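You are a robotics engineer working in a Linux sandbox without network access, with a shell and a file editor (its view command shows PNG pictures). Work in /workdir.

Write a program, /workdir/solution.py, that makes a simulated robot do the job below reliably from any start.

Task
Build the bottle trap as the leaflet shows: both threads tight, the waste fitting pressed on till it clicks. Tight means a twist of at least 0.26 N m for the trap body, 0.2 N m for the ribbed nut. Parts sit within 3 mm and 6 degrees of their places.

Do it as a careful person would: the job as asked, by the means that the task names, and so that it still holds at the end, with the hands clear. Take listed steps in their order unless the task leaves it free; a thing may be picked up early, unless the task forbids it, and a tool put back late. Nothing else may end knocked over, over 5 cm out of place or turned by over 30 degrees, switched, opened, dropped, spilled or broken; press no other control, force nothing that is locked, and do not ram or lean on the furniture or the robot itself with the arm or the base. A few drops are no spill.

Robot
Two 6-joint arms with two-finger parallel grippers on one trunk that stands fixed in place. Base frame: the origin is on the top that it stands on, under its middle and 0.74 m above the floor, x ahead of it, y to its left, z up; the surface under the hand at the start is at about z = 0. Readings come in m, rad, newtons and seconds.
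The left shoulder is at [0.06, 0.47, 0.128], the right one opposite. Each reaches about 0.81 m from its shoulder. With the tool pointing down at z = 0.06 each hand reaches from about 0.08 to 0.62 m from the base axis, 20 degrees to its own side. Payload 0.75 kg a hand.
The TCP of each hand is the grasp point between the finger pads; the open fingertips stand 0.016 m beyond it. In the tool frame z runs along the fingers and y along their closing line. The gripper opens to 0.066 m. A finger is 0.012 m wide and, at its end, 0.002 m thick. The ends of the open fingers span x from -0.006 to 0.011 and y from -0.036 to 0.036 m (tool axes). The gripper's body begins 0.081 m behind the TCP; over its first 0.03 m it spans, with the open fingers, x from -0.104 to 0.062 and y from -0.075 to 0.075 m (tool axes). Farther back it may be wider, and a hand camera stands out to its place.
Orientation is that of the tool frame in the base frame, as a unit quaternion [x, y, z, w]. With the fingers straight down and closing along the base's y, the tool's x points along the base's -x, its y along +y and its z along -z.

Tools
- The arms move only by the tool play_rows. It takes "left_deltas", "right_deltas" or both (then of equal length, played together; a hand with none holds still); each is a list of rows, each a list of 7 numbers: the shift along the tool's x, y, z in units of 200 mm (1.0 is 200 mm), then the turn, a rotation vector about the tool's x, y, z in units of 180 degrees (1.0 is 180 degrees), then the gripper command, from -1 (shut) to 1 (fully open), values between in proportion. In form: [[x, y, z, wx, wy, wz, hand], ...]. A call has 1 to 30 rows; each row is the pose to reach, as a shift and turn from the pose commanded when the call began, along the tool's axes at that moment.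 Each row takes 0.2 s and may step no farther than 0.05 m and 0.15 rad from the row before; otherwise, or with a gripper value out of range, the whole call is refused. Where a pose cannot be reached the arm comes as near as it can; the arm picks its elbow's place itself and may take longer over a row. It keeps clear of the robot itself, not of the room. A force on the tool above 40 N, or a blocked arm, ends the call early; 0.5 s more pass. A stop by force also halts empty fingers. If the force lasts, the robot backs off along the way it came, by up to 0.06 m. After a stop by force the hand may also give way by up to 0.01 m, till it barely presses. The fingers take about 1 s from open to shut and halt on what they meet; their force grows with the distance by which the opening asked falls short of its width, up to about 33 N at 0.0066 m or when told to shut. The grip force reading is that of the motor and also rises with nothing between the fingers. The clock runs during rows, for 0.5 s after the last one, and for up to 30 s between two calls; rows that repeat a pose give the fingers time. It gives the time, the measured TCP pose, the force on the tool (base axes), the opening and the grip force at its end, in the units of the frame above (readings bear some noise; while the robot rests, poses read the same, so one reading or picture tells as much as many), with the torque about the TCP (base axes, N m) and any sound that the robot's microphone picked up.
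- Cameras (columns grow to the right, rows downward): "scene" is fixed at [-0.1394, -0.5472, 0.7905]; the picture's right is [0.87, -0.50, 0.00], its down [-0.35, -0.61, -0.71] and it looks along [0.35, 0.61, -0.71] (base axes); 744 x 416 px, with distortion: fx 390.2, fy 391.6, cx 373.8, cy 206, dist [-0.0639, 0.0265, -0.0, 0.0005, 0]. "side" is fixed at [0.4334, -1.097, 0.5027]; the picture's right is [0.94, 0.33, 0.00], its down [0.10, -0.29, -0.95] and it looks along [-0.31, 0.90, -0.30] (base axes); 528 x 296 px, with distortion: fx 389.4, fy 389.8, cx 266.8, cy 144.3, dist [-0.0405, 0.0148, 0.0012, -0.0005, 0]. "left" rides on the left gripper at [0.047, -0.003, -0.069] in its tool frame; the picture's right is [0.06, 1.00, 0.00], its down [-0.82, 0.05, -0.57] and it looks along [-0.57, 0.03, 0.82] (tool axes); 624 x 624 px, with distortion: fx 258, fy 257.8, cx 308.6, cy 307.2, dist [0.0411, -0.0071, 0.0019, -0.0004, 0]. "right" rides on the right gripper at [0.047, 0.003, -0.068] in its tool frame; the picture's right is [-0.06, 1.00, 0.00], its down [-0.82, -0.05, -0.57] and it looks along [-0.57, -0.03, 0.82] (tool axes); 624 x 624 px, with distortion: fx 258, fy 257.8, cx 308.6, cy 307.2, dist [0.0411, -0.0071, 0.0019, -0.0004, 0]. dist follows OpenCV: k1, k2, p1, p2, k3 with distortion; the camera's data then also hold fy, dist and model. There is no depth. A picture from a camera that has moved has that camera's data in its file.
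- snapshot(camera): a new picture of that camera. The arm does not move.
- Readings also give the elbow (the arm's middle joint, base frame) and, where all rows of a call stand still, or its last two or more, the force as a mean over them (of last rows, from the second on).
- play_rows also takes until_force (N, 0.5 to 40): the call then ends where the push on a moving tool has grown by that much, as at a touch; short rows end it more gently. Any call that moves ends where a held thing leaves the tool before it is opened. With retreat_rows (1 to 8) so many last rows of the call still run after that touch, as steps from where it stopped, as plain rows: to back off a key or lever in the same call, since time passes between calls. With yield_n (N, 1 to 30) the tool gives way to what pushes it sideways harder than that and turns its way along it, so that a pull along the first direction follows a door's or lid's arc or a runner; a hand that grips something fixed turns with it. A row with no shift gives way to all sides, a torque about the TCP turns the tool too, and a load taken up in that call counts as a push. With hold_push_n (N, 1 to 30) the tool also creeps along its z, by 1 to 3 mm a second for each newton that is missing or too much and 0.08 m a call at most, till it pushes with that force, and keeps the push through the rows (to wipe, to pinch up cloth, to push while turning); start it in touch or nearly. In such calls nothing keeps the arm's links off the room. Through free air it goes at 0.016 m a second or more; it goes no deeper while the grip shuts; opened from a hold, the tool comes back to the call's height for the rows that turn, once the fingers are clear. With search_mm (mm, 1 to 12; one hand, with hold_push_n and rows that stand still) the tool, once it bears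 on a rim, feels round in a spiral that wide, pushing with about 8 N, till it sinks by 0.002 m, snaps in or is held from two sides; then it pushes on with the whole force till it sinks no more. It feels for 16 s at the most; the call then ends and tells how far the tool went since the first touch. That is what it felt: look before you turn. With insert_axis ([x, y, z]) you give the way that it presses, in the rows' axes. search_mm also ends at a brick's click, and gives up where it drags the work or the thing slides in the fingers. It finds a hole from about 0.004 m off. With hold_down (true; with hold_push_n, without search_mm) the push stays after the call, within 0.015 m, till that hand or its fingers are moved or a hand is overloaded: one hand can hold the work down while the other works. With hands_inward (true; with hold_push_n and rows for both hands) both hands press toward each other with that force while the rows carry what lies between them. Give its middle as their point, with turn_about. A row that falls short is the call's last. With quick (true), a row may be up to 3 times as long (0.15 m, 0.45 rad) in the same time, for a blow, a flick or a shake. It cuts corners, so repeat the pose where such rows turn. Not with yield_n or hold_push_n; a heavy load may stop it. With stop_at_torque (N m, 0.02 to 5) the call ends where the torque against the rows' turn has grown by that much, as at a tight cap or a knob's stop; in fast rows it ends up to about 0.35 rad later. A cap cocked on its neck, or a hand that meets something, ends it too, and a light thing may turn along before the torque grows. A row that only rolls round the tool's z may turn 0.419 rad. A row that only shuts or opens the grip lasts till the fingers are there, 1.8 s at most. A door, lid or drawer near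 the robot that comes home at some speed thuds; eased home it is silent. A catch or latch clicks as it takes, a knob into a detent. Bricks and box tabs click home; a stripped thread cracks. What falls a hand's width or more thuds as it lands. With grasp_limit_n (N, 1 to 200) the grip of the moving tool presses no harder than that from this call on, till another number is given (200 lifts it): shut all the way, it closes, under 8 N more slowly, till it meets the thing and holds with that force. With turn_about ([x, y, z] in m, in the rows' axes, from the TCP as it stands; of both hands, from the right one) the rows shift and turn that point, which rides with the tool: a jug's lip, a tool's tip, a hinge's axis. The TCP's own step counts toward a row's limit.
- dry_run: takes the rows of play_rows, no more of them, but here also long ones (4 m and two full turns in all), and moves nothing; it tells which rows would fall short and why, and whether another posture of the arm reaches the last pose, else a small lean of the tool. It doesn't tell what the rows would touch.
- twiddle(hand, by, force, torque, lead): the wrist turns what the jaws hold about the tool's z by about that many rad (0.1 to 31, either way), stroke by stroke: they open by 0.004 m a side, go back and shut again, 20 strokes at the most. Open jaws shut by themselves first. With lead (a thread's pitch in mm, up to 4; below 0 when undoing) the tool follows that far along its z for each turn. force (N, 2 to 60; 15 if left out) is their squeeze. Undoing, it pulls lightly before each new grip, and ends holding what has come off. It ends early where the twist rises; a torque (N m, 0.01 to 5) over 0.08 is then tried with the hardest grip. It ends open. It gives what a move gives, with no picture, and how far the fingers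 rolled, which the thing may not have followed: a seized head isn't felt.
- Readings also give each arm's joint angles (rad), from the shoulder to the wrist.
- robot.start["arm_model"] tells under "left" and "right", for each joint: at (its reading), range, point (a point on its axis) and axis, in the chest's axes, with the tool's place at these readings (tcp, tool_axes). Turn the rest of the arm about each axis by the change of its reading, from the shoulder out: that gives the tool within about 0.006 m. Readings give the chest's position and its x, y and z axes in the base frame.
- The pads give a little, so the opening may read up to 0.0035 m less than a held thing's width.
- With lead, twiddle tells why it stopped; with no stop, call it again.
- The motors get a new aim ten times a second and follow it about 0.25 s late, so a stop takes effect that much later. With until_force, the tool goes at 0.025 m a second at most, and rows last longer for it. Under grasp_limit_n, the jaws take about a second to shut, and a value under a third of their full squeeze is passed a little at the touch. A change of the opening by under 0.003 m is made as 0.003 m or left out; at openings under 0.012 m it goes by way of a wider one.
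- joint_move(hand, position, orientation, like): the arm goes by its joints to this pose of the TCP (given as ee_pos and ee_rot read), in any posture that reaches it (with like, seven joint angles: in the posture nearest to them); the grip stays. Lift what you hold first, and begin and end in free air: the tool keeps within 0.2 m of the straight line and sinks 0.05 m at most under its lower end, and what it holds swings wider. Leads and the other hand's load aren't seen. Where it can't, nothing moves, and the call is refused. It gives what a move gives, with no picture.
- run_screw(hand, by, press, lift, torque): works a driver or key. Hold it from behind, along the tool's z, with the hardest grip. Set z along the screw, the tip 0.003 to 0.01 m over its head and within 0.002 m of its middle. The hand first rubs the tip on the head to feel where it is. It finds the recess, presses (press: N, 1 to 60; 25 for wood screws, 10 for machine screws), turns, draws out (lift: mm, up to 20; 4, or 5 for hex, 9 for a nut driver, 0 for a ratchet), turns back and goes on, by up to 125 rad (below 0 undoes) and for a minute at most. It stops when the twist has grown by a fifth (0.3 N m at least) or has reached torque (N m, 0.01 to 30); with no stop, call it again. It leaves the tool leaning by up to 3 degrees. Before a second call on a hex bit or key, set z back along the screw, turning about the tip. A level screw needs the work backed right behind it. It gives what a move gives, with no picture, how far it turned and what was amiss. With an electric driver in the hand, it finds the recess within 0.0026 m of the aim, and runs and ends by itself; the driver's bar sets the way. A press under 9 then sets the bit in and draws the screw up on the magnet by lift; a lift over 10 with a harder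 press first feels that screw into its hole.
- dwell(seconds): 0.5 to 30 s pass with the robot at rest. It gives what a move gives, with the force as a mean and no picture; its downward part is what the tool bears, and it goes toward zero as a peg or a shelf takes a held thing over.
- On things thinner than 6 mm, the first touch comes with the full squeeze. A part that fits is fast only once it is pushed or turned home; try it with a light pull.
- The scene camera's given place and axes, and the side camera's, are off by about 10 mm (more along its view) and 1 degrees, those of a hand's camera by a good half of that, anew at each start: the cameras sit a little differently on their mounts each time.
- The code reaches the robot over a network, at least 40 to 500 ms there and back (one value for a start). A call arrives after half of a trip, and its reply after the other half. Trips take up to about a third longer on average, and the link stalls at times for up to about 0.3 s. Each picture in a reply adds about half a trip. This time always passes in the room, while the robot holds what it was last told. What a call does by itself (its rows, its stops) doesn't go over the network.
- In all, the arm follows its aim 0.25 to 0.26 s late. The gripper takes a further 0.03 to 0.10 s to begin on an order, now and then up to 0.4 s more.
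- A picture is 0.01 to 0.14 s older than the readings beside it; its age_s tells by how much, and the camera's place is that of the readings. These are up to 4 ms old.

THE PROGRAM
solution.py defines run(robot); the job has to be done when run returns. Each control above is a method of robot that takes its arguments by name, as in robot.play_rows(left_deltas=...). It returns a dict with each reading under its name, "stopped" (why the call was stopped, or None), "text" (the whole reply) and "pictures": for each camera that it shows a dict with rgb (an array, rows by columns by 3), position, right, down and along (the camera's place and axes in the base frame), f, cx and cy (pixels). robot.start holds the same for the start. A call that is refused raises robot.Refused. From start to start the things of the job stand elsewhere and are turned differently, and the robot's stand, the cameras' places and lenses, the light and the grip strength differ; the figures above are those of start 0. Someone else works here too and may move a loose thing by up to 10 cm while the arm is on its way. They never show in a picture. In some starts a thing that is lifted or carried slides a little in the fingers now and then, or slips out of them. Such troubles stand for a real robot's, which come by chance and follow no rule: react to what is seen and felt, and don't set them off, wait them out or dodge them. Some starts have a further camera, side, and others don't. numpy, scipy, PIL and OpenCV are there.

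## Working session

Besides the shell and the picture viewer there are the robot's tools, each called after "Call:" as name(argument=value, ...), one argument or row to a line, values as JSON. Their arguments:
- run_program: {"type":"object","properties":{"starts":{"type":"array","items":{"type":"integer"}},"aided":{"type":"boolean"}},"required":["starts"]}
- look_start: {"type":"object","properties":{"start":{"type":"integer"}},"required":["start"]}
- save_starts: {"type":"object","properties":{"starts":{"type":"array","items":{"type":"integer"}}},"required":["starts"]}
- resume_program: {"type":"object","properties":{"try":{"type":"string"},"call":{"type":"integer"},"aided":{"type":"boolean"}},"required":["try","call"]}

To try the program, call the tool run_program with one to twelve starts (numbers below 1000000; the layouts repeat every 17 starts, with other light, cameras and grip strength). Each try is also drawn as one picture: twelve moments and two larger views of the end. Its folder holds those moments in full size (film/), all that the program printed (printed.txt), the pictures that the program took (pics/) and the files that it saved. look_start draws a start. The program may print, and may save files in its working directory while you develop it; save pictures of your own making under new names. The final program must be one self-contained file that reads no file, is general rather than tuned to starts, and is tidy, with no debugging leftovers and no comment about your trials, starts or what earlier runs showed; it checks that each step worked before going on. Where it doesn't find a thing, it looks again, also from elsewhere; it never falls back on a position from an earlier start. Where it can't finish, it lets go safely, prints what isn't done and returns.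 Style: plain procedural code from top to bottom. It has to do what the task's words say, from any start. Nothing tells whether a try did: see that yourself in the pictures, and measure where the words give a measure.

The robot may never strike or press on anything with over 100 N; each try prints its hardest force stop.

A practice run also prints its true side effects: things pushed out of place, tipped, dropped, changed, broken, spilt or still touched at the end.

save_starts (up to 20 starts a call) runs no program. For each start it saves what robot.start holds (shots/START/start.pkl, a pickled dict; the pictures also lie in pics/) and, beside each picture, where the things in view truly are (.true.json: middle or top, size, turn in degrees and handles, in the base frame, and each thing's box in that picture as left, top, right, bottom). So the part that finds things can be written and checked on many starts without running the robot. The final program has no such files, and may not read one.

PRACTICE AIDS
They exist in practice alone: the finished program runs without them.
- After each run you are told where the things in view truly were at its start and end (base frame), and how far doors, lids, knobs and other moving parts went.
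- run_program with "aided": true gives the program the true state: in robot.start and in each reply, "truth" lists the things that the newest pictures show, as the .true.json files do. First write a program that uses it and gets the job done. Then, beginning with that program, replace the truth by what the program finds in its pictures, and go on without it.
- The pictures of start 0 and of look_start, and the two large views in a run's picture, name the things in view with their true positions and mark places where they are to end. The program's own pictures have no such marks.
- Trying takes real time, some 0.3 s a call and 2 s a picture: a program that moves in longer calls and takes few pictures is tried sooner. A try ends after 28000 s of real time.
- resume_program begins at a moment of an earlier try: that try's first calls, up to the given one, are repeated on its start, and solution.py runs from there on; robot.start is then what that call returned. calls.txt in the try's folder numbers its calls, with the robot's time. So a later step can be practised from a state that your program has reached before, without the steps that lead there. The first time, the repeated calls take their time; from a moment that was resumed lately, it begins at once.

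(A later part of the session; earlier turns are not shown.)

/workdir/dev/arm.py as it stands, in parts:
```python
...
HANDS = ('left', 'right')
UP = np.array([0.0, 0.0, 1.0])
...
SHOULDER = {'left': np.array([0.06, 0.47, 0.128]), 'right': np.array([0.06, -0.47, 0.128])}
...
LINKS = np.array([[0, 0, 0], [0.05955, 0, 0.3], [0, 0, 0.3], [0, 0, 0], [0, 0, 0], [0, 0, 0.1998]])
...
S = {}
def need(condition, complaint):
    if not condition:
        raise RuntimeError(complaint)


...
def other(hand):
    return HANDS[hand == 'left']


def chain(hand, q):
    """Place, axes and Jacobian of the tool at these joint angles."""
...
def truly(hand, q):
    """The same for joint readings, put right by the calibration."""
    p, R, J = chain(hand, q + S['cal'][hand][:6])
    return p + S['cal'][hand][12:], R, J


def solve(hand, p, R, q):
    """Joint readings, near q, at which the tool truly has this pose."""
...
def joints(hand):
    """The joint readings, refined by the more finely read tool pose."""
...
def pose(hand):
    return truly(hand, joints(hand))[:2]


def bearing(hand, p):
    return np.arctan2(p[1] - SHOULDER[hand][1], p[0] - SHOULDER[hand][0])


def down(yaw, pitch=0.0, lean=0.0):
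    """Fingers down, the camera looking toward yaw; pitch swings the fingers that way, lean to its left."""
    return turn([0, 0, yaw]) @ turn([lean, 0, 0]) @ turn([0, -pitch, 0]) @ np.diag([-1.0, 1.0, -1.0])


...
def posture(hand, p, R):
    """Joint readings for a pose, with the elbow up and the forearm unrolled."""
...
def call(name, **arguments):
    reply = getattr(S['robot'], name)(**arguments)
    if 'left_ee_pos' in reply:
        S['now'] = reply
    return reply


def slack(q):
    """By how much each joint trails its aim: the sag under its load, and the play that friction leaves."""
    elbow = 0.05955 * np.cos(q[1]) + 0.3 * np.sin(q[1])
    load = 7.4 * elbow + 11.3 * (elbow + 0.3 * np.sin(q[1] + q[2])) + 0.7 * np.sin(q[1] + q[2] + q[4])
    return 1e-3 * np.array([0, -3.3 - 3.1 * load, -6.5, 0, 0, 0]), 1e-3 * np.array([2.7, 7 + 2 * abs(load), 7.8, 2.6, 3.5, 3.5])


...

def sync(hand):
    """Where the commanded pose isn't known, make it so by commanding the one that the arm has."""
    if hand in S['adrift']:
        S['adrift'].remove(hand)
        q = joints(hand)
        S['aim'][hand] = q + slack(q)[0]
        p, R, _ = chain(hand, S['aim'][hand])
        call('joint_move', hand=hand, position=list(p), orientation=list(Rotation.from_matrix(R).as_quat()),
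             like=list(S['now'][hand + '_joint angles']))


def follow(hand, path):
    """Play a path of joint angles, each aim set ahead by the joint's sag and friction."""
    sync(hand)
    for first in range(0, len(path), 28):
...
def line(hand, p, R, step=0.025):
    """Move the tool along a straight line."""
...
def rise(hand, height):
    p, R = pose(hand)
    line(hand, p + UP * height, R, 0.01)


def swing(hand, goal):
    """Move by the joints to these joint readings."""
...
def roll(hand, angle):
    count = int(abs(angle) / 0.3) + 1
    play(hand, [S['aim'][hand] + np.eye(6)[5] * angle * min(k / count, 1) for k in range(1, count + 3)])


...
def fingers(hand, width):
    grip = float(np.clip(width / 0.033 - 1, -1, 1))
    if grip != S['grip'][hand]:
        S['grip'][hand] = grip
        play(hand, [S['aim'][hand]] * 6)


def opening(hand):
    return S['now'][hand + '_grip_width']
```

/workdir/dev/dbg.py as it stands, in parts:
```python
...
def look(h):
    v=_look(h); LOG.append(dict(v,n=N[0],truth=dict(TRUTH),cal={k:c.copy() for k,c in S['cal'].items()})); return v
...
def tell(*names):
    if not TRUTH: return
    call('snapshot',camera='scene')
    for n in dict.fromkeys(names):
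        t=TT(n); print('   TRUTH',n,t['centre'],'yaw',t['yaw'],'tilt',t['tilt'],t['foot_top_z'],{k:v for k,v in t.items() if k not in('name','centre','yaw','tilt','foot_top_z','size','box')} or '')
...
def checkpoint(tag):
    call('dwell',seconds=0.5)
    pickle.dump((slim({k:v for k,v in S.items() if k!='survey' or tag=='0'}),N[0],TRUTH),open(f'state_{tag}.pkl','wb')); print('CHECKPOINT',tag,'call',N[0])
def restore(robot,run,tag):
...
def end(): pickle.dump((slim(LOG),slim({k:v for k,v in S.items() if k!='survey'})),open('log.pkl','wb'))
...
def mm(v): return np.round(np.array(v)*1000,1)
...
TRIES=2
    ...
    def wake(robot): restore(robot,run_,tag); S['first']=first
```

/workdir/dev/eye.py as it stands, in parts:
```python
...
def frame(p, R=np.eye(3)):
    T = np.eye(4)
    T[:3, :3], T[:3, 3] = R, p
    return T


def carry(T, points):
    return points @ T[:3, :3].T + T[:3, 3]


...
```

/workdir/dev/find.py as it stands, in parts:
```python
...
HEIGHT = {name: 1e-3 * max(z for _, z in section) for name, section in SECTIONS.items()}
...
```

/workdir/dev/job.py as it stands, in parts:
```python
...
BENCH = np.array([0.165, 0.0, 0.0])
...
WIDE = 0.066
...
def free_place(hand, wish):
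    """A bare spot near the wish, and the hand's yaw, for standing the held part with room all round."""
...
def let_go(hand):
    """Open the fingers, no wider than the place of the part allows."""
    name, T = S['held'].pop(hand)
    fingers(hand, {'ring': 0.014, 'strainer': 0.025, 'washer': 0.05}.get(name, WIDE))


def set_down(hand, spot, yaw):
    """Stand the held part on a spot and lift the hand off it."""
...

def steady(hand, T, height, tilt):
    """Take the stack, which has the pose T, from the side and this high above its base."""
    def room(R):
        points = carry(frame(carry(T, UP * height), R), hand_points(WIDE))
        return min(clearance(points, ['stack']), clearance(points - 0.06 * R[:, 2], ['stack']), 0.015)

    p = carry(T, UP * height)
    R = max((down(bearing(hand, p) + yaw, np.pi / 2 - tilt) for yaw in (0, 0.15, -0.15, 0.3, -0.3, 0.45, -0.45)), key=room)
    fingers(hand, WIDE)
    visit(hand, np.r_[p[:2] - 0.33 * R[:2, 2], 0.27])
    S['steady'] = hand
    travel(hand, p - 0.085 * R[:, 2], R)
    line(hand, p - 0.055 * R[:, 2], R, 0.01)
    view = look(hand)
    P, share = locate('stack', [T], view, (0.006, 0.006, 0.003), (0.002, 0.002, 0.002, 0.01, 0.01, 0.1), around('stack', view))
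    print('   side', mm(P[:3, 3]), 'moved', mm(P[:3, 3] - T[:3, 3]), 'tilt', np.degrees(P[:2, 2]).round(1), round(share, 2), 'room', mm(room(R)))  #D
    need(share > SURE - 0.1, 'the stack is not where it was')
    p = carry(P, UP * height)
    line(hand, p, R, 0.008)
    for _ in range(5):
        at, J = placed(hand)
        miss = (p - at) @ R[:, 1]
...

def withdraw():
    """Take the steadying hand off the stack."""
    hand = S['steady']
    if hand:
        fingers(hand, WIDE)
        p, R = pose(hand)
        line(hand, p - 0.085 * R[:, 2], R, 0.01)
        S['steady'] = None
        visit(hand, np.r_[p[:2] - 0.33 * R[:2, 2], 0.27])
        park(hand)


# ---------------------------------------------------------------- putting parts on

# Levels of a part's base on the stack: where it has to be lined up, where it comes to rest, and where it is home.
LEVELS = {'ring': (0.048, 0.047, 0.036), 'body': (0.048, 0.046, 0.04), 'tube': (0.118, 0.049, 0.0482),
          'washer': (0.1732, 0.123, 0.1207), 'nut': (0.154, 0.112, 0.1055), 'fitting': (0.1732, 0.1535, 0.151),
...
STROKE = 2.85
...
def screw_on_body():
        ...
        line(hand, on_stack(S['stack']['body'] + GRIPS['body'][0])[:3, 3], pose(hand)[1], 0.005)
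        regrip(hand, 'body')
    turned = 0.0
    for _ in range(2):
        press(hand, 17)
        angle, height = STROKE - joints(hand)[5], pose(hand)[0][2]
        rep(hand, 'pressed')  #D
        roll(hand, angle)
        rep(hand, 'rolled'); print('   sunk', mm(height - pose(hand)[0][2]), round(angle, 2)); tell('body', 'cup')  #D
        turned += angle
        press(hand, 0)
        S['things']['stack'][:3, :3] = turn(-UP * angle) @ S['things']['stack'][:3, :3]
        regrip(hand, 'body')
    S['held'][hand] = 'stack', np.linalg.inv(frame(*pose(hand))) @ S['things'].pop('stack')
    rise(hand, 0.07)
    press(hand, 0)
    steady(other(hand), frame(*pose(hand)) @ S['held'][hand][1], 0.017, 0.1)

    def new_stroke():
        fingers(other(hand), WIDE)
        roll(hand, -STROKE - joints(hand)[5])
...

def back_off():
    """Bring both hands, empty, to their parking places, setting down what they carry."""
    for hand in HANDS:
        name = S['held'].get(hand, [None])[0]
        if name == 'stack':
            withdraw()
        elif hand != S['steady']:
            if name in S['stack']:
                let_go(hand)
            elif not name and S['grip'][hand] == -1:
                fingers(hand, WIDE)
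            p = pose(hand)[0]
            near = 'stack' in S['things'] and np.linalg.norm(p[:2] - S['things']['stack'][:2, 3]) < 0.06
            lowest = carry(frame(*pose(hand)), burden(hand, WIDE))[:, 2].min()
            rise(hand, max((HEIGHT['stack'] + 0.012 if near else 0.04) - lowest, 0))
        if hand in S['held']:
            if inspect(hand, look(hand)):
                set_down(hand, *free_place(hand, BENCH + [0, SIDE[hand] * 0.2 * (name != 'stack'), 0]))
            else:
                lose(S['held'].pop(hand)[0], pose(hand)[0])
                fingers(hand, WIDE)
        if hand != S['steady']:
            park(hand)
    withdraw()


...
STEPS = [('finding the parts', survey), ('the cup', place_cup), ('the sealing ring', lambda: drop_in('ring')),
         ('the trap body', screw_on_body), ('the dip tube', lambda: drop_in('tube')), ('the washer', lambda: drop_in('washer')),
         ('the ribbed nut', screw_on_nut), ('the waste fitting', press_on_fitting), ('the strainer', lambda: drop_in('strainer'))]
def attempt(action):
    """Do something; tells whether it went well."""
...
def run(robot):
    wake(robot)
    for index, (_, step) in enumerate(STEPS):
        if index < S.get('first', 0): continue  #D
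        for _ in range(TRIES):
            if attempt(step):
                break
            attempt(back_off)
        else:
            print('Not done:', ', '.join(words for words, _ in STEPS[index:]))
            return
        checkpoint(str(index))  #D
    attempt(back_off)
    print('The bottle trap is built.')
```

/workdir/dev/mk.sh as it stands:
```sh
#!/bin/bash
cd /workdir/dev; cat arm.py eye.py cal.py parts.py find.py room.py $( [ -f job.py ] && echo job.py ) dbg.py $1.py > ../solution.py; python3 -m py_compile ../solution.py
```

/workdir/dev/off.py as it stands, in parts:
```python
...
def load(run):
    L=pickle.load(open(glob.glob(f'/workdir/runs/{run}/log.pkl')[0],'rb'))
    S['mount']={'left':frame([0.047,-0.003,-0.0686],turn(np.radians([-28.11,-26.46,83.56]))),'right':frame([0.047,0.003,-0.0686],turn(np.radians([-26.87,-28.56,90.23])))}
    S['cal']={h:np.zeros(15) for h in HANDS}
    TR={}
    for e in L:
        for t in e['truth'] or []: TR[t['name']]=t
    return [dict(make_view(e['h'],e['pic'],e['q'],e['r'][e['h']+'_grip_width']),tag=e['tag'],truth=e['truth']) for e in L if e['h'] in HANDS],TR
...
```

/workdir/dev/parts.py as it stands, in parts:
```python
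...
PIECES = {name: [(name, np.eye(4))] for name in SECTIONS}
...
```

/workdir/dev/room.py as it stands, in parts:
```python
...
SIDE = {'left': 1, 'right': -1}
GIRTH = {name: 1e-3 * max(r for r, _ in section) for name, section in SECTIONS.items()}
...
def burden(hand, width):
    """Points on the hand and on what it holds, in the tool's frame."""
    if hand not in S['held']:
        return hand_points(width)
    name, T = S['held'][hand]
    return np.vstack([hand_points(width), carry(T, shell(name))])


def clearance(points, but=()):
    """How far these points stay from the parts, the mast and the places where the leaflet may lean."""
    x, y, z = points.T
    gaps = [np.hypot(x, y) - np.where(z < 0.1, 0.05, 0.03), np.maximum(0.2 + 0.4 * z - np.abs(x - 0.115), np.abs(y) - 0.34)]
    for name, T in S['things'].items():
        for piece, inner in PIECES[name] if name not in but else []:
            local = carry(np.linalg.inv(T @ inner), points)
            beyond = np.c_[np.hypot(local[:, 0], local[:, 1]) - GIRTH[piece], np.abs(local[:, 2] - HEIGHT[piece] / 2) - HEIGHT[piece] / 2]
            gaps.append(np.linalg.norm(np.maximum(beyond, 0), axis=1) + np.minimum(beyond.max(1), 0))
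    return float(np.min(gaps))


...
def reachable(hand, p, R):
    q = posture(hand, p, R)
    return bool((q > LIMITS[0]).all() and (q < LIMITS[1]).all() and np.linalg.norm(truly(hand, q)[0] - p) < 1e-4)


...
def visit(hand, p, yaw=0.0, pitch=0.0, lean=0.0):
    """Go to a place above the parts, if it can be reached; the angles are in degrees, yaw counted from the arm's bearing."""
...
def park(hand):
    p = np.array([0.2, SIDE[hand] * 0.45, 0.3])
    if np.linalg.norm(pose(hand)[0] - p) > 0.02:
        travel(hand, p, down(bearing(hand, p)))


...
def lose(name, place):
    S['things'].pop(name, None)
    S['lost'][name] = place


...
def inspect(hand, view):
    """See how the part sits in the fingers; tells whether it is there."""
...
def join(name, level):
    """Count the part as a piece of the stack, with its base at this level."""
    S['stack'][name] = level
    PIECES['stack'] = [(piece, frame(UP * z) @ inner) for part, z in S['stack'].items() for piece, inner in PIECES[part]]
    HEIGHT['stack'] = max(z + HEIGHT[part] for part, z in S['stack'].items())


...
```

```bash
cd /workdir; cut -c1-230 $(ls -d runs/* | tail -1)/printed.txt | head -150
```

```text
  found ring [ 37.4 226.4  11.5] 1.0 0.85
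  found washer [  81.2 -205.1   12. ] 1.0 0.85
  found nut [ 120.4 -298.5    3.7] 1.0 0.84
  found cup [98.6 11.   0.4] 1.0 0.69
  found tube [211.8 241.6   3.8] 1.0 0.78
  found fitting [ 155.8 -183.8    3.6] 1.0 0.8
  found body [128.8 275.9   4. ] 1.0 0.81
  found strainer [ 247.5 -213.8    1.7] 1.0 0.73
   travel left gap -4.4 [195.  453.3 297.8] [ 98.6  21.  220. ]
   travel left gap -7.3 [ 97.8  20.1 219. ] [118.6  11.  140. ]
   travel left gap -4.7 [118.3  11.9 138.9] [ 98.6  31.  130. ]
   travel left gap -2.8 [ 99.7  31.9 129.8] [ 98.6  61.  170. ]
   travel left gap -11.4 [ 98.5  60.6 169.3] [ 98.6  21.  190. ]
   travel left gap -8.7 [100.8  21.7 191.3] [200. 450. 300.]
   travel right gap -6.7 [ 196.  -453.2  298.6] [ 98.6   1.  220. ]
   travel right gap -9.6 [ 99.8   2.5 219.7] [118.6  11.  140. ]
   travel right gap -9.3 [119.4  10.2 139.2] [ 98.6  -9.  130. ]
   travel right gap -6.8 [ 97.3  -9.5 131.8] [ 98.6 -39.  170. ]
   travel right gap -13.8 [100.3 -39.7 169.4] [ 98.6   1.  190. ]
   travel right gap -6.6 [ 99.8   1.5 189. ] [ 200. -450.  300.]
  shares [0.68 0.81 0.9 ]
CHECKPOINT 0 call 125
   axes cup yaw -50 z [ 0.  0. -1.] merit 1.1
   sight cup [98.3 10.8  0.5] moved [-0.1  0.2  0.2] tilt [0. 0.] 0.7
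   near [('washer', 49, 0.64)]
   sight cup [98.5 10.8  1. ] moved [ 0.2 -0.   0.5] tilt [0. 0.] 0.69
#135 284s shut left p [99.  11.1 37.8] z [ 0.9 -0.3] q5 0.8 F [0.8, -2.5, 0.5] T [0.08, 0.09, 0.0] w 0.0549 g 33.4
   held cup [-0.3  0.  36.8] tilt [-0.2  0.4] moved [0.2 0.4 0.2] w 0.0549 0.67
   place [165.  -0.   0.] 0 25.0
   travel left gap 5.4 [98.7 10.4 67.4] [164.7   0.3  66.8]
   held cup [-0.3 -0.  36.8] tilt [-0.1  0.4] moved [-0. -0. -0.] w 0.0549 0.78
   sight cup [166.9   2.7   0.5] moved [-0.1 -0.4  0.5] tilt [0. 0.] 0.76
CHECKPOINT 1 call 153
   axes ring yaw -70 z [ 0.  0. -1.] merit 17.6
   travel left gap -7.8 [168.2   1.   86.1] [ 37.9 225.8  86.1]
   sight ring [ 38.1 226.   12. ] moved [ 0.2  0.2 -0.1] tilt [0. 0.] 0.8
   near []
   sight ring [ 38.4 226.3  12.1] moved [0.2 0.3 0.1] tilt [0. 0.] 0.75
#168 346s shut left p [ 42.4 200.1  29.3] z [ 0.1 -0.9] q5 1.18 F [0.8, -4.6, -0.3] T [0.11, 0.04, 0.0] w 0.0024 g 33.6
   held ring [  4.5 -25.9  18.8] tilt [-0.2  1.8] moved [1.4 0.9 1.8] w 0.0024 0.73
   travel left gap -20.2 [ 42.1 198.8  60.1] [202.6 -39.8  82.1]
   held ring [  4.4 -25.8  17.6] tilt [-0.8 -0.3] moved [-0.1  0.1 -1.2] w 0.0024 0.75
   sight stack [167.1   2.9   0.8] moved [0.2 0.1 0.3] tilt [0. 0.] 0.76
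   TRUTH ring [0.169, 0.003, 0.053] yaw 0.0 tilt 1 [0.051, 0.056] 
   TRUTH cup [0.169, 0.003, 0.024] yaw -19.0 tilt 0 [0.0, 0.048] 
   TRUTH tube [0.213, 0.241, 0.067] yaw -133.0 tilt 0 [0.004, 0.129] 
   entered -0.4 -0.4
   rests -0.4
#181 369s  left p [193.5   4.4  64.5] z [-1.1 -0.1] q5 -0.0 F [-1.8, 3.8, -2.6] T [-0.29, -0.14, 0.02] w 0.0024 g 32.9
   sight stack [167.2   2.4   0.9] moved [ 0.1 -0.4  0.1] tilt [0. 0.] 0.79
   gauge ring [167.3   2.4  36.8] moved [ 0.1 -0.1 -0.2] 0.83
   TRUTH ring [0.17, 0.003, 0.038] yaw 0.0 tilt 0 [0.036, 0.04] 
   TRUTH cup [0.169, 0.003, 0.024] yaw -19.0 tilt 0 [0.0, 0.048] 
CHECKPOINT 2 call 191
   axes body yaw 10 z [ 0.  0. -1.] merit 19.6
   sight body [129.3 274.7   4.7] moved [ 0.2 -0.1  0.4] tilt [-0.2  0.1] 0.72
   near [('nut', 28, 0.48), ('tube', 276, 0.76), ('fitting', 84, 0.65), ('strainer', 58, 0.47), ('stack', 190, 0.8)]
   sight body [129.2 274.8   4.9] moved [-0.1  0.1  0.2] tilt [-0.2  0.1] 0.73
#202 404s shut left p [128.5 275.   85.1] z [0.  0.3] q5 -0.25 F [2.8, -3.1, 10.5] T [0.13, 0.39, -0.04] w 0.0375 g 33.3
   held body [-1.   0.1 80.1] tilt [ 0.6 -0.1] moved [-0.1 -0.1 -0.9] w 0.0375 0.72
   held body [-1.   0.1 80.2] tilt [ 0.5 -0. ] moved [ 0.  -0.1  0.1] w 0.0375 0.65
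   sight stack [166.7   2.6   1.1] moved [-0.5  0.2  0.2] tilt [0. 0.] 0.75
   TRUTH body [0.166, -0.01, 0.09] yaw -100.0 tilt 0 [0.05, 0.129] 
   TRUTH cup [0.169, 0.003, 0.024] yaw -19.0 tilt 0 [0.0, 0.048] 
   TRUTH tube [0.213, 0.241, 0.067] yaw -133.0 tilt 0 [0.004, 0.129] 
   entered -0.4 -0.4
   rests -0.4
#218 433s  left p [166.7   2.4 126.8] z [-0.2  0.9] q5 -0.07 F [4.2, -15.7, 6.1] T [0.38, 0.19, -0.01] w 0.0375 g 33.2
#219 435s pressed left p [166.7   2.6 126.8] z [-0.2  0.9] q5 -0.07 F [-0.4, -0.7, 20.0] T [-0.14, -0.07, 0.02] w 0.0375 g 32.8
#220 438s rolled left p [166.2   2.6 124.3] z [-0.3  1.1] q5 2.84 F [-3.4, 10.6, 12.6] T [-0.4, -0.08, 0.1] w 0.0372 g 33.0
   sunk 2.4 2.92
   TRUTH body [0.167, 0.017, 0.084] yaw 96.0 tilt 0 [0.045, 0.123] 
   TRUTH cup [0.169, 0.004, 0.024] yaw -20.0 tilt 0 [0.0, 0.048] 
   gauge body [166.    3.2  44.9] moved [-0.7  0.6 -2.2] 0.67
#230 459s pressed left p [166.    3.  126.3] z [-0.2  0.6] q5 -2.85 F [1.8, -10.2, 24.1] T [0.43, 0.01, 0.0] w 0.0369 g 32.7
#231 464s rolled left p [166.2   3.8 122.3] z [-0.3  1.1] q5 2.85 F [0.8, -7.2, 21.2] T [0.53, -0.06, 0.1] w 0.0369 g 33.4
   sunk 4.0 5.7
   TRUTH body [0.16, 0.015, 0.081] yaw 130.0 tilt 0 [0.042, 0.12] 
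   TRUTH cup [0.168, 0.005, 0.024] yaw -22.0 tilt 0 [0.0, 0.048] 
   gauge body [165.8   4.   42. ] moved [-0.2  0.8 -2.9] 0.69
   travel right gap -5.5 [   2.4 -283.   321.6] [124.7 -69.6 321.6]
   side [167.9   3.   71. ] moved [ 1.  -0.7 -0.2] tilt [-0.4 -0.2] 0.73 room 15.0
   side miss [-3.1  0.2 -0.7]
#253 517s steady right p [168.1   3.4  85.1] z [28.4 49.4] q5 -0.22 F [1.1, -0.3, -0.3] T [0.17, -0.16, 0.05] w 0.0534 g 32.8
8.91:0.11/194.3 9.21:0.08/193.8 9.51:0.04/193.5 9.81:0.06/193.4 10.11:0.07/193.4 10.41:0.10/193.5 10.71:0.09/193.3 11.01:0.13/193.3 11.31:0.11/193.5 11.50:0.08/193.5 11.56:0.06/193.6 11.62:0.13/193.7 11.68:0.08/193.8 11.74:0.09/19
   TRUTH body [0.168, -0.008, 0.152] yaw -107.0 tilt 1 [0.112, 0.192] 
   TRUTH cup [0.171, 0.005, 0.097] yaw -24.0 tilt 1 [0.072, 0.121] 
   travel right gap 1.2 [126.6 -66.7 354.5] [ 200.  -450.   354.5]
   ! 292 play_rows stopped in row 6 (right hand): the force on the tool passed its limit at 40 N (the readings are from after the stop) (hand on the other arm); the commanded pose is now the measured one
Trouble: the right arm was stopped: stopped in row 6 (right hand): the force on the tool passed its limit at 40 N (the readings are from after the stop) (hand on the other arm); the commanded pose is now the measured one
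      at screw_on_body > withdraw > park > travel > swing > follow > play call 292
   held stack [ -0.9  -0.3 122.5] tilt [0.3 0.4] moved [-2.9  1.3 -0. ] w 0.0369 0.55
Trouble: it found no way there; nothing moved
      at back_off > free_place > allowed > sync > call > call > call > _answer call 294
Trouble: the stack is nowhere to be seen
      at screw_on_body > bring > ready call 294
   held stack [ -1.9   0.8 122.2] tilt [ 1.  -0.3] moved [-1.1  1.1 -0.2] w 0.0369 0.65
   place [165.  20.   0.] 0 24.4
   held stack [ -2.2   1.1 122.2] tilt [ 1.2 -0.5] moved [-0.3  0.3 -0.1] w 0.0369 0.72
   ! 311 play_rows stopped in row 6 (left hand): the force on the tool passed its limit at 40 N (the readings are from after the stop) (hand on the other arm); the commanded pose is now the measured one
Trouble: the left arm was stopped: stopped in row 6 (left hand): the force on the tool passed its limit at 40 N (the readings are from after the stop) (hand on the other arm); the commanded pose is now the measured one
      at back_off > park > travel > line > follow > play call 311
Not done: the trap body, the dip tube, the washer, the ribbed nut, the waste fitting, the strainer
cpu 48
```

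```bash
cd /workdir; ls -la --time-style=full-iso runs/042_start5 | head -20; ls --time-style=full-iso -l runs/042_start5/pics | awk '{print $7,$9}' | sed -n '2p;10p;40p;80p;120p;160p;$p'; sed -n 286,294p runs/042_start5/calls.txt; cat dev/e0.py; grep -n "def travel" -A28 dev/room.py | head -5
```

```text
total 90516
drwxr-xr-x  4 agent agent     4096 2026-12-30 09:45:25.566080339 +0000 .
drwxr-xr-x 56 agent agent     4096 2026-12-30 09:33:08.678113432 +0000 ..
-rw-r--r--  1 agent agent     6346 1970-01-01 00:00:00.000000000 +0000 calls.txt
drwxr-xr-x  2 agent agent     4096 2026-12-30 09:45:25.510080342 +0000 film
-rw-r--r--  1 agent agent  1326389 1970-01-01 00:00:00.000000000 +0000 film.png
-rw-r--r--  1 agent agent 56178651 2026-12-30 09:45:11.682080963 +0000 log.pkl
drwxr-xr-x  2 agent agent     4096 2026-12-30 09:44:52.865258105 +0000 pics
-rw-r--r--  1 agent agent     7846 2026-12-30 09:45:11.686080962 +0000 printed.txt
-rw-r--r--  1 agent agent    72351 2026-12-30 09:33:08.684595637 +0000 solution.py
-rw-r--r--  1 agent agent 35056159 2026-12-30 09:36:46.374103655 +0000 state_0.pkl
-rw-r--r--  1 agent agent     4533 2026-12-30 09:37:43.114126483 +0000 state_1.pkl
-rw-r--r--  1 agent agent     4392 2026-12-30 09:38:56.840316630 +0000 state_2.pkl
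00:00:00.000000000 000_left.json
00:00:00.000000000 013_left.json
00:00:00.000000000 089_right.json
00:00:00.000000000 205_left.json
00:00:00.000000000 346_left.png
286 568.0 s play_rows
287 568.4 s snapshot
288 570.8 s play_rows
289 574.0 s play_rows
290 574.4 s dry_run
291 578.4 s play_rows
292 580.3 s play_rows
293 582.1 s dwell
294 582.5 s snapshot

72:def travel(hand, p, R):
73-    """Go up, across and down to a pose, as high as the things on the way call for."""
74-    need(reachable(hand, p, R), f'a place is beyond the {hand} arm')
75-    p0, R0 = pose(hand)
76-    points, best = burden(hand, opening(hand)), None
```

View /workdir/runs/042_start5/film.png

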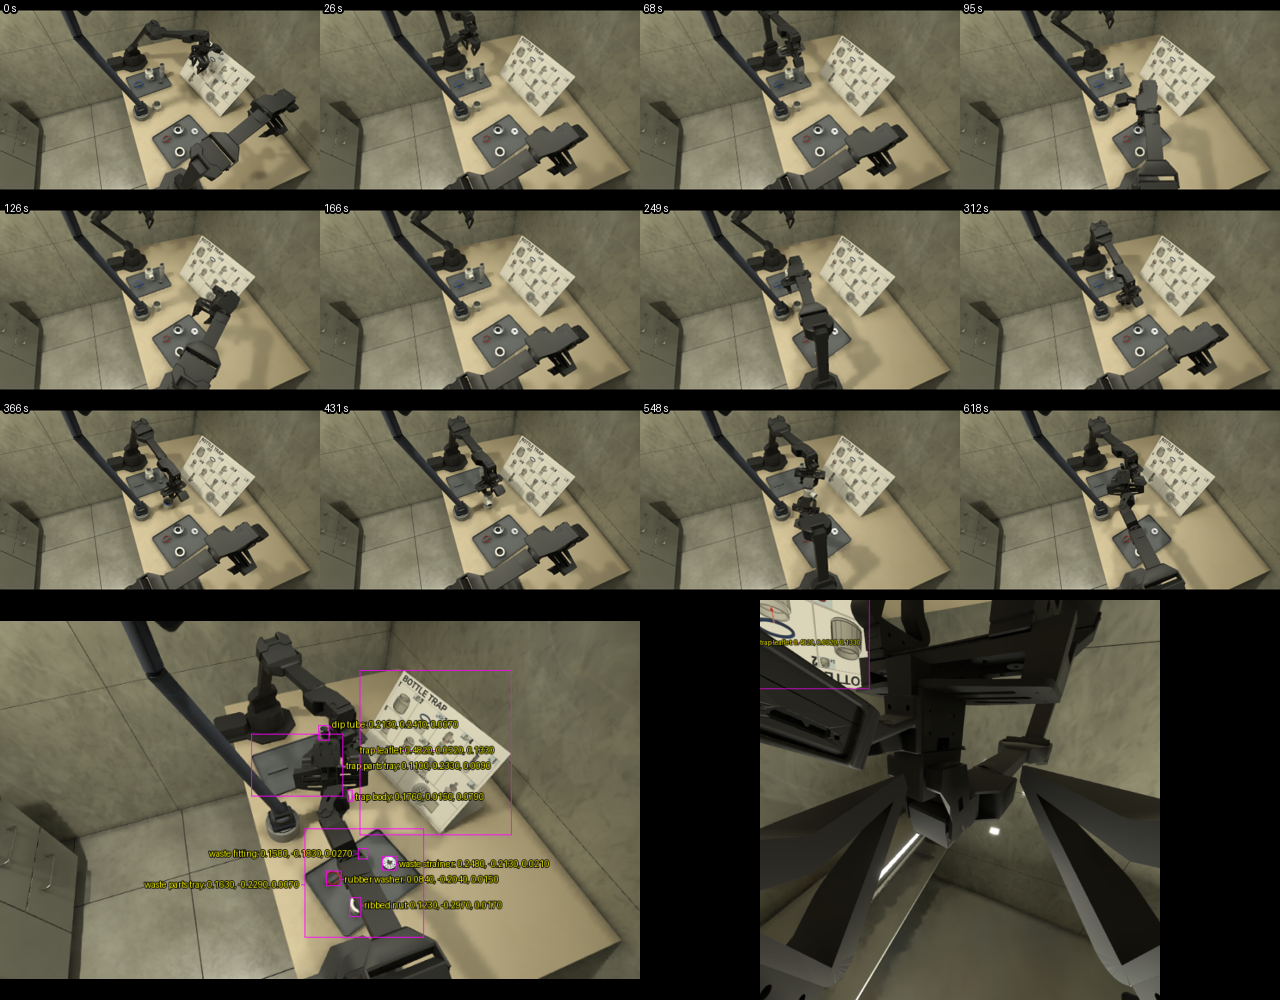

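```bash
cd /workdir; cat > dev/sub.py <<'EOF'
def sub(path, old, new, count=1):
    path='/workdir/dev/'+path
    s=open(path).read()
    assert old in s, (path, old)
    open(path,'w').write(s.replace(old,new,count))
def func(path, name, new):
    import re
    path='/workdir/dev/'+path
    s=open(path).read()
    m=re.search(r'^def '+name+r'\(.*?(?=^\n\n|\Z)',s,re.S|re.M)
    assert m,name
    open(path,'w').write(s[:m.start()]+new.strip('\n')+'\n'+s[m.end():])
EOF
cd dev; python3 - <<'EOF'
from sub import *
func('arm.py','sync','''
def sync(hand):
    """Where the commanded pose isn't known, make it so by commanding the one that the arm has."""
    if hand in S['adrift']:
        S['adrift'].remove(hand)
        q = joints(hand)
        S['aim'][hand] = q + slack(q)[0]
        p, R, _ = chain(hand, S['aim'][hand])
        try:
            call('joint_move', hand=hand, position=list(p), orientation=list(Rotation.from_matrix(R).as_quat()),
                 like=list(S['now'][hand + '_joint angles']))
        except S['robot'].Refused:
            S['adrift'].add(hand)
''')
func('room.py','clearance','''
def gaps(points, but=()):
    """How far these points stay from the mast, from the places where the leaflet may lean, and from each part."""
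    x, y, z = points.T
    found = [np.hypot(x, y) - np.where(z < 0.1, 0.05, 0.03), np.maximum(0.2 + 0.4 * z - np.abs(x - 0.115), np.abs(y) - 0.34)]
    for name, T in S['things'].items():
        for piece, inner in PIECES[name] if name not in but else []:
            local = carry(np.linalg.inv(T @ inner), points)
            beyond = np.c_[np.hypot(local[:, 0], local[:, 1]) - GIRTH[piece], np.abs(local[:, 2] - HEIGHT[piece] / 2) - HEIGHT[piece] / 2]
            found.append(np.linalg.norm(np.maximum(beyond, 0), axis=1) + np.minimum(beyond.max(1), 0))
    return np.min(found, axis=1)


def clearance(points, but=()):
    return gaps(points, but).min()


def arm_points(hand):
    """Points round an arm's links and on its hand, as it stands."""
    T = frame(*pose(hand))
    links = np.linspace([SHOULDER[hand], S['now'][hand + '_elbow']], [S['now'][hand + '_elbow'], carry(T, -LINKS[5])], 12)
    sleeve = 0.045 * np.r_[np.eye(3), -np.eye(3)]
    return np.vstack([(links.reshape(-1, 1, 3) + sleeve).reshape(-1, 3), carry(T, burden(hand, opening(hand)))])
''')
func('room.py','travel','''
def travel(hand, p, R):
    """Go up, across and down to a pose, no higher than it takes to keep as clear of everything as at the ends of the way."""
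    need(reachable(hand, p, R), f'a place is beyond the {hand} arm')
    p0, R0 = pose(hand)
    points, neighbour = burden(hand, opening(hand)), cKDTree(arm_points(other(hand)))

    def margins(path):
        swept = np.vstack([carry(frame(*truly(hand, q)[:2]), points) for q in path])
        return np.r_[gaps(swept), swept[:, 2].min() - 0.015, neighbour.query(swept, distance_upper_bound=0.05)[0].min() - 0.015]

    first, last, best = joints(hand), posture(hand, p, R), None
    wanted = np.minimum(np.minimum(margins([first]), margins([last])) - 0.003, 0.022)
    for height in np.arange(min(p0[2], p[2], 0.3), 0.31, 0.015):
        ends = [np.r_[end[:2], max(end[2], height)] for end in (p0, p)]
        if best and not (reachable(hand, ends[0], R0) and reachable(hand, ends[1], R)):
            break
        a, b = solve(hand, ends[0], R0, first), posture(hand, ends[1], R)
        lack = np.maximum(wanted - margins([*np.linspace(first, a, 4), *np.linspace(a, b, 24), *np.linspace(b, last, 4)]), 0)
        lack = lack[1:].max() + lack[0] / 4
        if not best or lack < best[0] - 0.002:
            best = (lack, ends, b)
        if lack < 0.002:
            break
    lack, ends, b = best
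    if lack > 0.004: print('   travel', hand, 'lack', mm(lack), mm(ends[0]), mm(ends[1]), mm(wanted), mm(margins(np.linspace(solve(hand, ends[0], R0, first), b, 24))))  #D
    if ends[0][2] > p0[2]:
        line(hand, ends[0], R0)
    swing(hand, b)
    if ends[1][2] > p[2]:
        line(hand, p, R)
''')
sub('job.py',"""    visit(hand, np.r_[p[:2] - 0.33 * R[:2, 2], 0.27])
    S['steady'] = hand
    travel(hand, p - 0.085 * R[:, 2], R)
    line(hand, p - 0.055 * R[:, 2], R, 0.01)
""","""    travel(hand, *lookout(hand, p))
    S['steady'] = hand
    swing(hand, posture(hand, p - 0.13 * R[:, 2] + UP * 0.05, R))
    line(hand, p - 0.055 * R[:, 2], R, 0.015)
""")
sub('job.py',"def steady(",'''def lookout(hand, p):
    """The pose, drawn in toward the shoulder, from which the hand swings level to face this place."""
    R = down(bearing(hand, p))
    return np.r_[SHOULDER[hand][:2] - 0.15 * R[:2, 0], 0.27], R


def steady(''')
func('job.py','withdraw','''
def withdraw():
    """Take the steadying hand off the stack."""
    hand = S['steady']
    if hand:
        fingers(hand, WIDE)
        p, R = pose(hand)
        beyond = np.linalg.norm((p - SHOULDER[hand])[:2]) - 0.35
        if beyond > 0.08:
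            line(hand, p - 0.05 * R[:, 2], R, 0.01)
        if beyond > 0.02:
            line(hand, p - beyond * R[:, 2] + UP * 0.05, R)
        swing(hand, posture(hand, *lookout(hand, p)))
        S['steady'] = None
        park(hand)
''')
sub('job.py',"""    tell('body', 'cup')  #D
    withdraw()
""","""    tell('body', 'cup')  #D
    fingers(other(hand), WIDE)
    roll(hand, np.sign(joints(hand)[5]) * STROKE - joints(hand)[5])
    withdraw()
""")
func('job.py','back_off','''
def back_off():
    """Bring both hands, empty, to their parking places, setting down what they carry."""
    if any(name == 'stack' for name, _ in S['held'].values()):
        withdraw()
    for hand in sorted(set(HANDS) - {S['steady']}, key=lambda hand: abs(pose(hand)[0][1])):
        name = S['held'].get(hand, [None])[0]
        if name in S['stack']:
            let_go(hand)
        elif not name and S['grip'][hand] == -1:
            fingers(hand, WIDE)
        near = 'stack' in S['things'] and np.linalg.norm(pose(hand)[0][:2] - S['things']['stack'][:2, 3]) < 0.06
        lift = (HEIGHT['stack'] + 0.012 if near else 0.04) - carry(frame(*pose(hand)), burden(hand, WIDE))[:, 2].min()
        if lift > 0:
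            rise(hand, lift)
        if hand in S['held']:
            if inspect(hand, look(hand)):
                set_down(hand, *free_place(hand, BENCH + [0, SIDE[hand] * 0.2 * (name != 'stack'), 0]))
            else:
                lose(S['held'].pop(hand)[0], pose(hand)[0])
                fingers(hand, WIDE)
        park(hand)
    withdraw()
''')
sub('job.py',"""            attempt(back_off)
        else:""","""            if not any(attempt(back_off) for _ in range(3)):
                break
        else:""")
func('job.py','run','''
def complete(step):
    """Do a step, backing off and beginning it again where it goes wrong; tells whether it got done."""
    for _ in range(TRIES):
        if attempt(step):
            return True
        if not any(attempt(back_off) for _ in range(3)):
            break
    return False


def run(robot):
    wake(robot)
    for index, (_, step) in enumerate(STEPS):
        if index < S.get('first', 0): continue  #D
        if not complete(step):
            print('Not done:', ', '.join(words for words, _ in STEPS[index:]))
            return
        checkpoint(str(index))  #D
    complete(back_off)
    print('The bottle trap is built.')
''')
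sub('dbg.py',"print('CHECKPOINT',tag,'call',N[0])","print('CHECKPOINT',tag,'call',N[0],'sim',round(S['now']['clock']),time.strftime('%H:%M:%S'))")
EOF
cd ..; dev/mk.sh e0; python3 - <<'EOF'
import pickle
s=pickle.load(open('/workdir/shots/0/start.pkl','rb')); print([k for k in s if 'elbow' in k])
EOF
```

```text
['left_elbow', 'right_elbow']
```

Call:
run_program(
  starts=[1,12],
  aided=true,
)

```text
start 1: the program ran to its end; ended at 1093 s after 578 calls; force stops 0; side effects: none; picture: runs/043_start1/film.png
truly, at the start (base frame, m): sediment cup middle [0.13, 0.022, 0.024], turned -118.0 degrees; sealing ring middle [0.088, 0.196, 0.014], turned -75.0 degrees; dip tube middle [0.266, 0.191, 0.067], turned 166.0 degrees; rubber washer middle [0.072, -0.211, 0.015], turned -75.0 degrees; waste strainer middle [0.185, -0.273, 0.021], turned -108.0 degrees; trap body middle [0.173, 0.246, 0.043], turned -75.0 degrees; ribbed nut middle [0.103, -0.291, 0.017], turned -75.0 degrees; waste fitting middle [0.199, -0.183, 0.027], turned -75.0 degrees; waste parts tray middle [0.151, -0.237, 0.007], turned -75.0 degrees; trap leaflet middle [0.481, -0.027, 0.133], turned -92.0 degrees
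truly, at the end (base frame, m): sediment cup middle [0.166, -0.001, 0.024], turned -49.0 degrees; sealing ring middle [0.165, -0.002, 0.038], turned 12.0 degrees; dip tube middle [0.166, -0.001, 0.111], turned 142.0 degrees; rubber washer middle [0.166, -0.001, 0.124], turned -19.0 degrees; waste strainer middle [0.185, -0.273, 0.021], turned -108.0 degrees; trap body middle [0.169, -0.014, 0.079], turned -76.0 degrees; ribbed nut middle [0.166, -0.001, 0.119], turned -67.0 degrees; waste fitting middle [0.199, -0.184, 0.027], turned -74.0 degrees; waste parts tray middle [0.151, -0.237, 0.007], turned -75.0 degrees; trap parts tray middle [0.156, 0.213, 0.009], turned -75.0 degrees
.08/125.5 12.10:0.09/125.5 12.16:0.17/125.5 12.22:0.22/125.4 12.25:0.24/125.5 12.28:0.27/125.4 12.31:0.24/125.3 12.34:0.27/125.3 12.37:0.29/125.3 12.40:0.35/125.3 12.43:0.36/125.3 12.46:0.44/125.3 12.49:0.40/125.2 12.52:0.44/125.2 12.55:0.42/125.2 12.58:0.46/125.2 12.61:0.55/125.3 12.64:0.65/125.2 
   sight stack [162.8   0.8  -0.2] moved [-1.4  1.7 -0. ] tilt [0.2 0.2] 0.56
   gauge nut [163.3   1.  105.4] moved [ 0.1 -0.1  0. ] 0.38
   TRUTH nut [0.166, 0.001, 0.119] yaw -66.0 tilt 1 [0.106, 0.133] 
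   TRUTH cup [0.167, -0.001, 0.025] yaw -48.0 tilt 1 [0.0, 0.05] 
CHECKPOINT 6 call 507 sim 947 10:15:00
   axes fitting yaw 0 z [ 0.  0. -1.] merit 20.0
   sight fitting [ 194.2 -184.8    4.2] moved [-0.2 -0.2 -0.4] tilt [0. 0.] 0.72
   near [('strainer', 62, 0.58), ('stack', 240, 0.49)]
   sight fitting [ 194.4 -184.8    4.1] moved [ 0.2  0.  -0.1] tilt [0. 0.] 0.71
#517 964s shut right p [ 194.8 -184.1   47.5] z [0.2 0. ] q5 0.0 F [3.4, 4.6, 10.5] T [-0.41, 0.18, -0.05] w 0.0533 g 32.7
   held fitting [ 0.8  0.1 43.5] tilt [0.1 0. ] moved [ 0.1  0.  -1.1] w 0.0533 0.78
Trouble: a place is beyond the right arm
      at press_on_fitting > bring > insert > offer > travel > need call 520
   held fitting [ 0.6  0.1 43.6] tilt [0.2 0. ] moved [-0.1 -0.   0.1] w 0.0533 0.78
   place [ 194.4 -184.6    4. ] 0 24.0
   held fitting [ 0.6  0.1 43.6] tilt [0.3 0. ] moved [-0. -0.  0.] w 0.0533 0.77
   side [164.2  -1.9   0.7] moved [ 1.4 -2.7  0.9] tilt [0.5 0.3] 0.79 room 15.0
   side miss [-1.1  0.5 -1.8]
#548 1033s steady left p [165.   -3.6  86. ] z [ 12.1 -56. ] q5 0.03 F [1.1, 2.0, 0.2] T [-0.38, -0.11, -0.13] w 0.0518 g 32.3
   axes fitting yaw 0 z [ 0.  0. -1.] merit 20.0
   sight fitting [ 193.7 -186.1    3.9] moved [ 0.6  1.2 -0.1] tilt [0. 0.] 0.74
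   near [('strainer', 80, 0.62), ('stack', 241, 0.6)]
   sight fitting [ 193.7 -186.3    4. ] moved [ 0.  -0.1  0.1] tilt [0. 0.] 0.71
#557 1049s shut right p [ 193.5 -186.    48.2] z [-0.1  0.1] q5 -0.01 F [-0.5, -0.5, 6.7] T [-0.07, 0.11, 0.04] w 0.0533 g 33.4
   held fitting [-0.1 -0.1 44.2] tilt [0.6 0.2] moved [-0.5 -0.1 -0.3] w 0.0533 0.78
Trouble: a place is beyond the right arm
      at press_on_fitting > bring > insert > offer > travel > need call 560
   held fitting [-0.1 -0.2 44.2] tilt [0.6 0.3] moved [-0.1 -0.   0. ] w 0.0533 0.78
   place [ 194.4 -184.6    4. ] 0 24.0
   held fitting [-0.1 -0.2 44.1] tilt [0.6 0.3] moved [ 0.1 -0.  -0.1] w 0.0533 0.78
Not done: the waste fitting, the strainer
cpu 55

start 12: the program ran to its end; ended at 467 s after 247 calls; force stops 0; side effects: none; picture: runs/043_start12/film.png
truly, at the start (base frame, m): sediment cup middle [0.13, 0.019, 0.024], turned -114.0 degrees; sealing ring middle [0.093, 0.255, 0.014], turned -84.0 degrees; dip tube middle [0.175, 0.189, 0.067], turned -5.0 degrees; rubber washer middle [0.035, -0.174, 0.015], turned -97.0 degrees; waste strainer middle [0.156, -0.267, 0.021], turned 39.0 degrees; trap body middle [0.175, 0.336, 0.031], turned 114.0 degrees; ribbed nut middle [0.035, -0.26, 0.017], turned -97.0 degrees; waste fitting middle [0.119, -0.158, 0.027], turned 124.0 degrees; waste parts tray middle [0.099, -0.227, 0.007], turned -97.0 degrees; trap parts tray middle [0.163, 0.262, 0.009], turned -84.0 degrees; trap leaflet middle [0.449, 0.012, 0.133], turned -89.0 degrees
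truly, at the end (base frame, m): sediment cup middle [0.167, 0.006, 0.024], turned -62.0 degrees; sealing ring middle [0.166, 0.007, 0.038], turned -161.0 degrees; dip tube middle [0.175, 0.189, 0.067], turned -5.0 degrees; rubber washer middle [0.035, -0.174, 0.015], turned -97.0 degrees; waste strainer middle [0.156, -0.267, 0.021], turned 39.0 degrees; trap body middle [0.02, 0.102, 0.039], turned 28.0 degrees; ribbed nut middle [0.035, -0.26, 0.017], turned -97.0 degrees; waste fitting middle [0.119, -0.158, 0.027], turned 124.0 degrees; trap parts tray middle [0.163, 0.262, 0.009], turned -84.0 degrees; waste parts tray middle [0.099, -0.227, 0.007], turned -97.0 degrees
   0.] 0 25.0
   held cup [-0.7  0.4 34.4] tilt [-0.3 -0.2] moved [-0. -0.  0.] w 0.0532 0.73
   sight cup [165.2   2.1   0. ] moved [-0.5 -0.3  0. ] tilt [0. 0.] 0.71
CHECKPOINT 1 call 151 sim 311 09:56:09
   axes ring yaw 80 z [ 0.  0. -1.] merit 17.2
   sight ring [ 93.  251.8  11.9] moved [ 0.7  0.  -0.4] tilt [0. 0.] 0.77
   near [('tube', 122, 0.68), ('body', 215, 0.6)]
   sight ring [ 92.9 251.5  11.8] moved [-0.1 -0.3 -0.1] tilt [0. 0.] 0.75
#164 335s shut left p [ 96.4 277.9  28.6] z [0.  0.1] q5 -1.33 F [0.4, 4.5, -0.4] T [-0.14, -0.07, -0.02] w 0.003 g 33.2
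   held ring [  2.6 -25.8  16.1] tilt [-0.2 -0.4] moved [ 0.   0.9 -0.3] w 0.003 0.78
   held ring [  2.5 -25.7  15.4] tilt [ 1.2 -0.5] moved [-0.1  0.1 -0.7] w 0.003 0.76
   sight stack [165.6   2.1   0.6] moved [ 0.4 -0.   0.6] tilt [0. 0.] 0.73
   TRUTH ring [0.169, 0.005, 0.053] yaw -159.0 tilt 2 [0.05, 0.056] 
   TRUTH cup [0.168, 0.006, 0.024] yaw -60.0 tilt 0 [0.0, 0.048] 
   TRUTH tube [0.175, 0.189, 0.067] yaw -5.0 tilt 0 [0.004, 0.129] 
   entered 1.8 1.9
   rests 1.9
#180 364s  left p [192.    4.8  64.2] z [-1.5  1.3] q5 0.1 F [-0.2, 2.6, 2.6] T [-0.05, 0.11, 0.0] w 0.003 g 32.7
   sight stack [163.6   2.3   0.8] moved [-2.1  0.3  0.2] tilt [0. 0.] 0.7
   gauge ring [163.6   2.7  35.7] moved [ 0.   0.4 -1.1] 0.73
   TRUTH ring [0.166, 0.007, 0.038] yaw -161.0 tilt 0 [0.036, 0.04] 
   TRUTH cup [0.167, 0.006, 0.024] yaw -62.0 tilt 0 [0.0, 0.048] 
CHECKPOINT 2 call 188 sim 377 09:57:21
   axes body yaw 65 z [-0.159 -0.07  -0.985] merit 17.7
   sight body [145.2 304.3  32.2] moved [ 0.7  0.  -0.9] tilt [52.5 23. ] 0.71
   near [('tube', 35, 0.42)]
   sight body [145.2 304.5  32. ] moved [ 0.   0.2 -0.2] tilt [52.4 23.1] 0.69
#198 397s shut left p [217.7 336.   40.1] z [-9.5 -4.1] q5 -0.83 F [-0.2, 0.7, -1.0] T [0.16, 0.16, -0.09] w 0.0377 g 32.9
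   held body [76.5  0.3 21.5] tilt [-56.3  -0.2] moved [ 0.4 -0.  -0.5] w 0.0377 0.58
   place [ 85. 100.   0.] 20 19.8
   held body [76.7  0.2 21.4] tilt [-56.4  -0.1] moved [ 0.2 -0.1 -0.2] w 0.0377 0.58
Trouble: the left hand cannot get at the body
      at screw_on_body > bring > take > grasp > best_axes call 237
   axes body yaw 0 z [ 0.  0. -1.] merit 20.0
   sight body [88.4 94.9  0. ] moved [ 3.1 -7.1  0. ] tilt [0. 0.] 0.06
Trouble: the body is not where it was
      at screw_on_body > bring > take > grasp > sight > need call 245
Not done: the trap body, the dip tube, the washer, the ribbed nut, the waste fitting, the strainer
cpu 38
```

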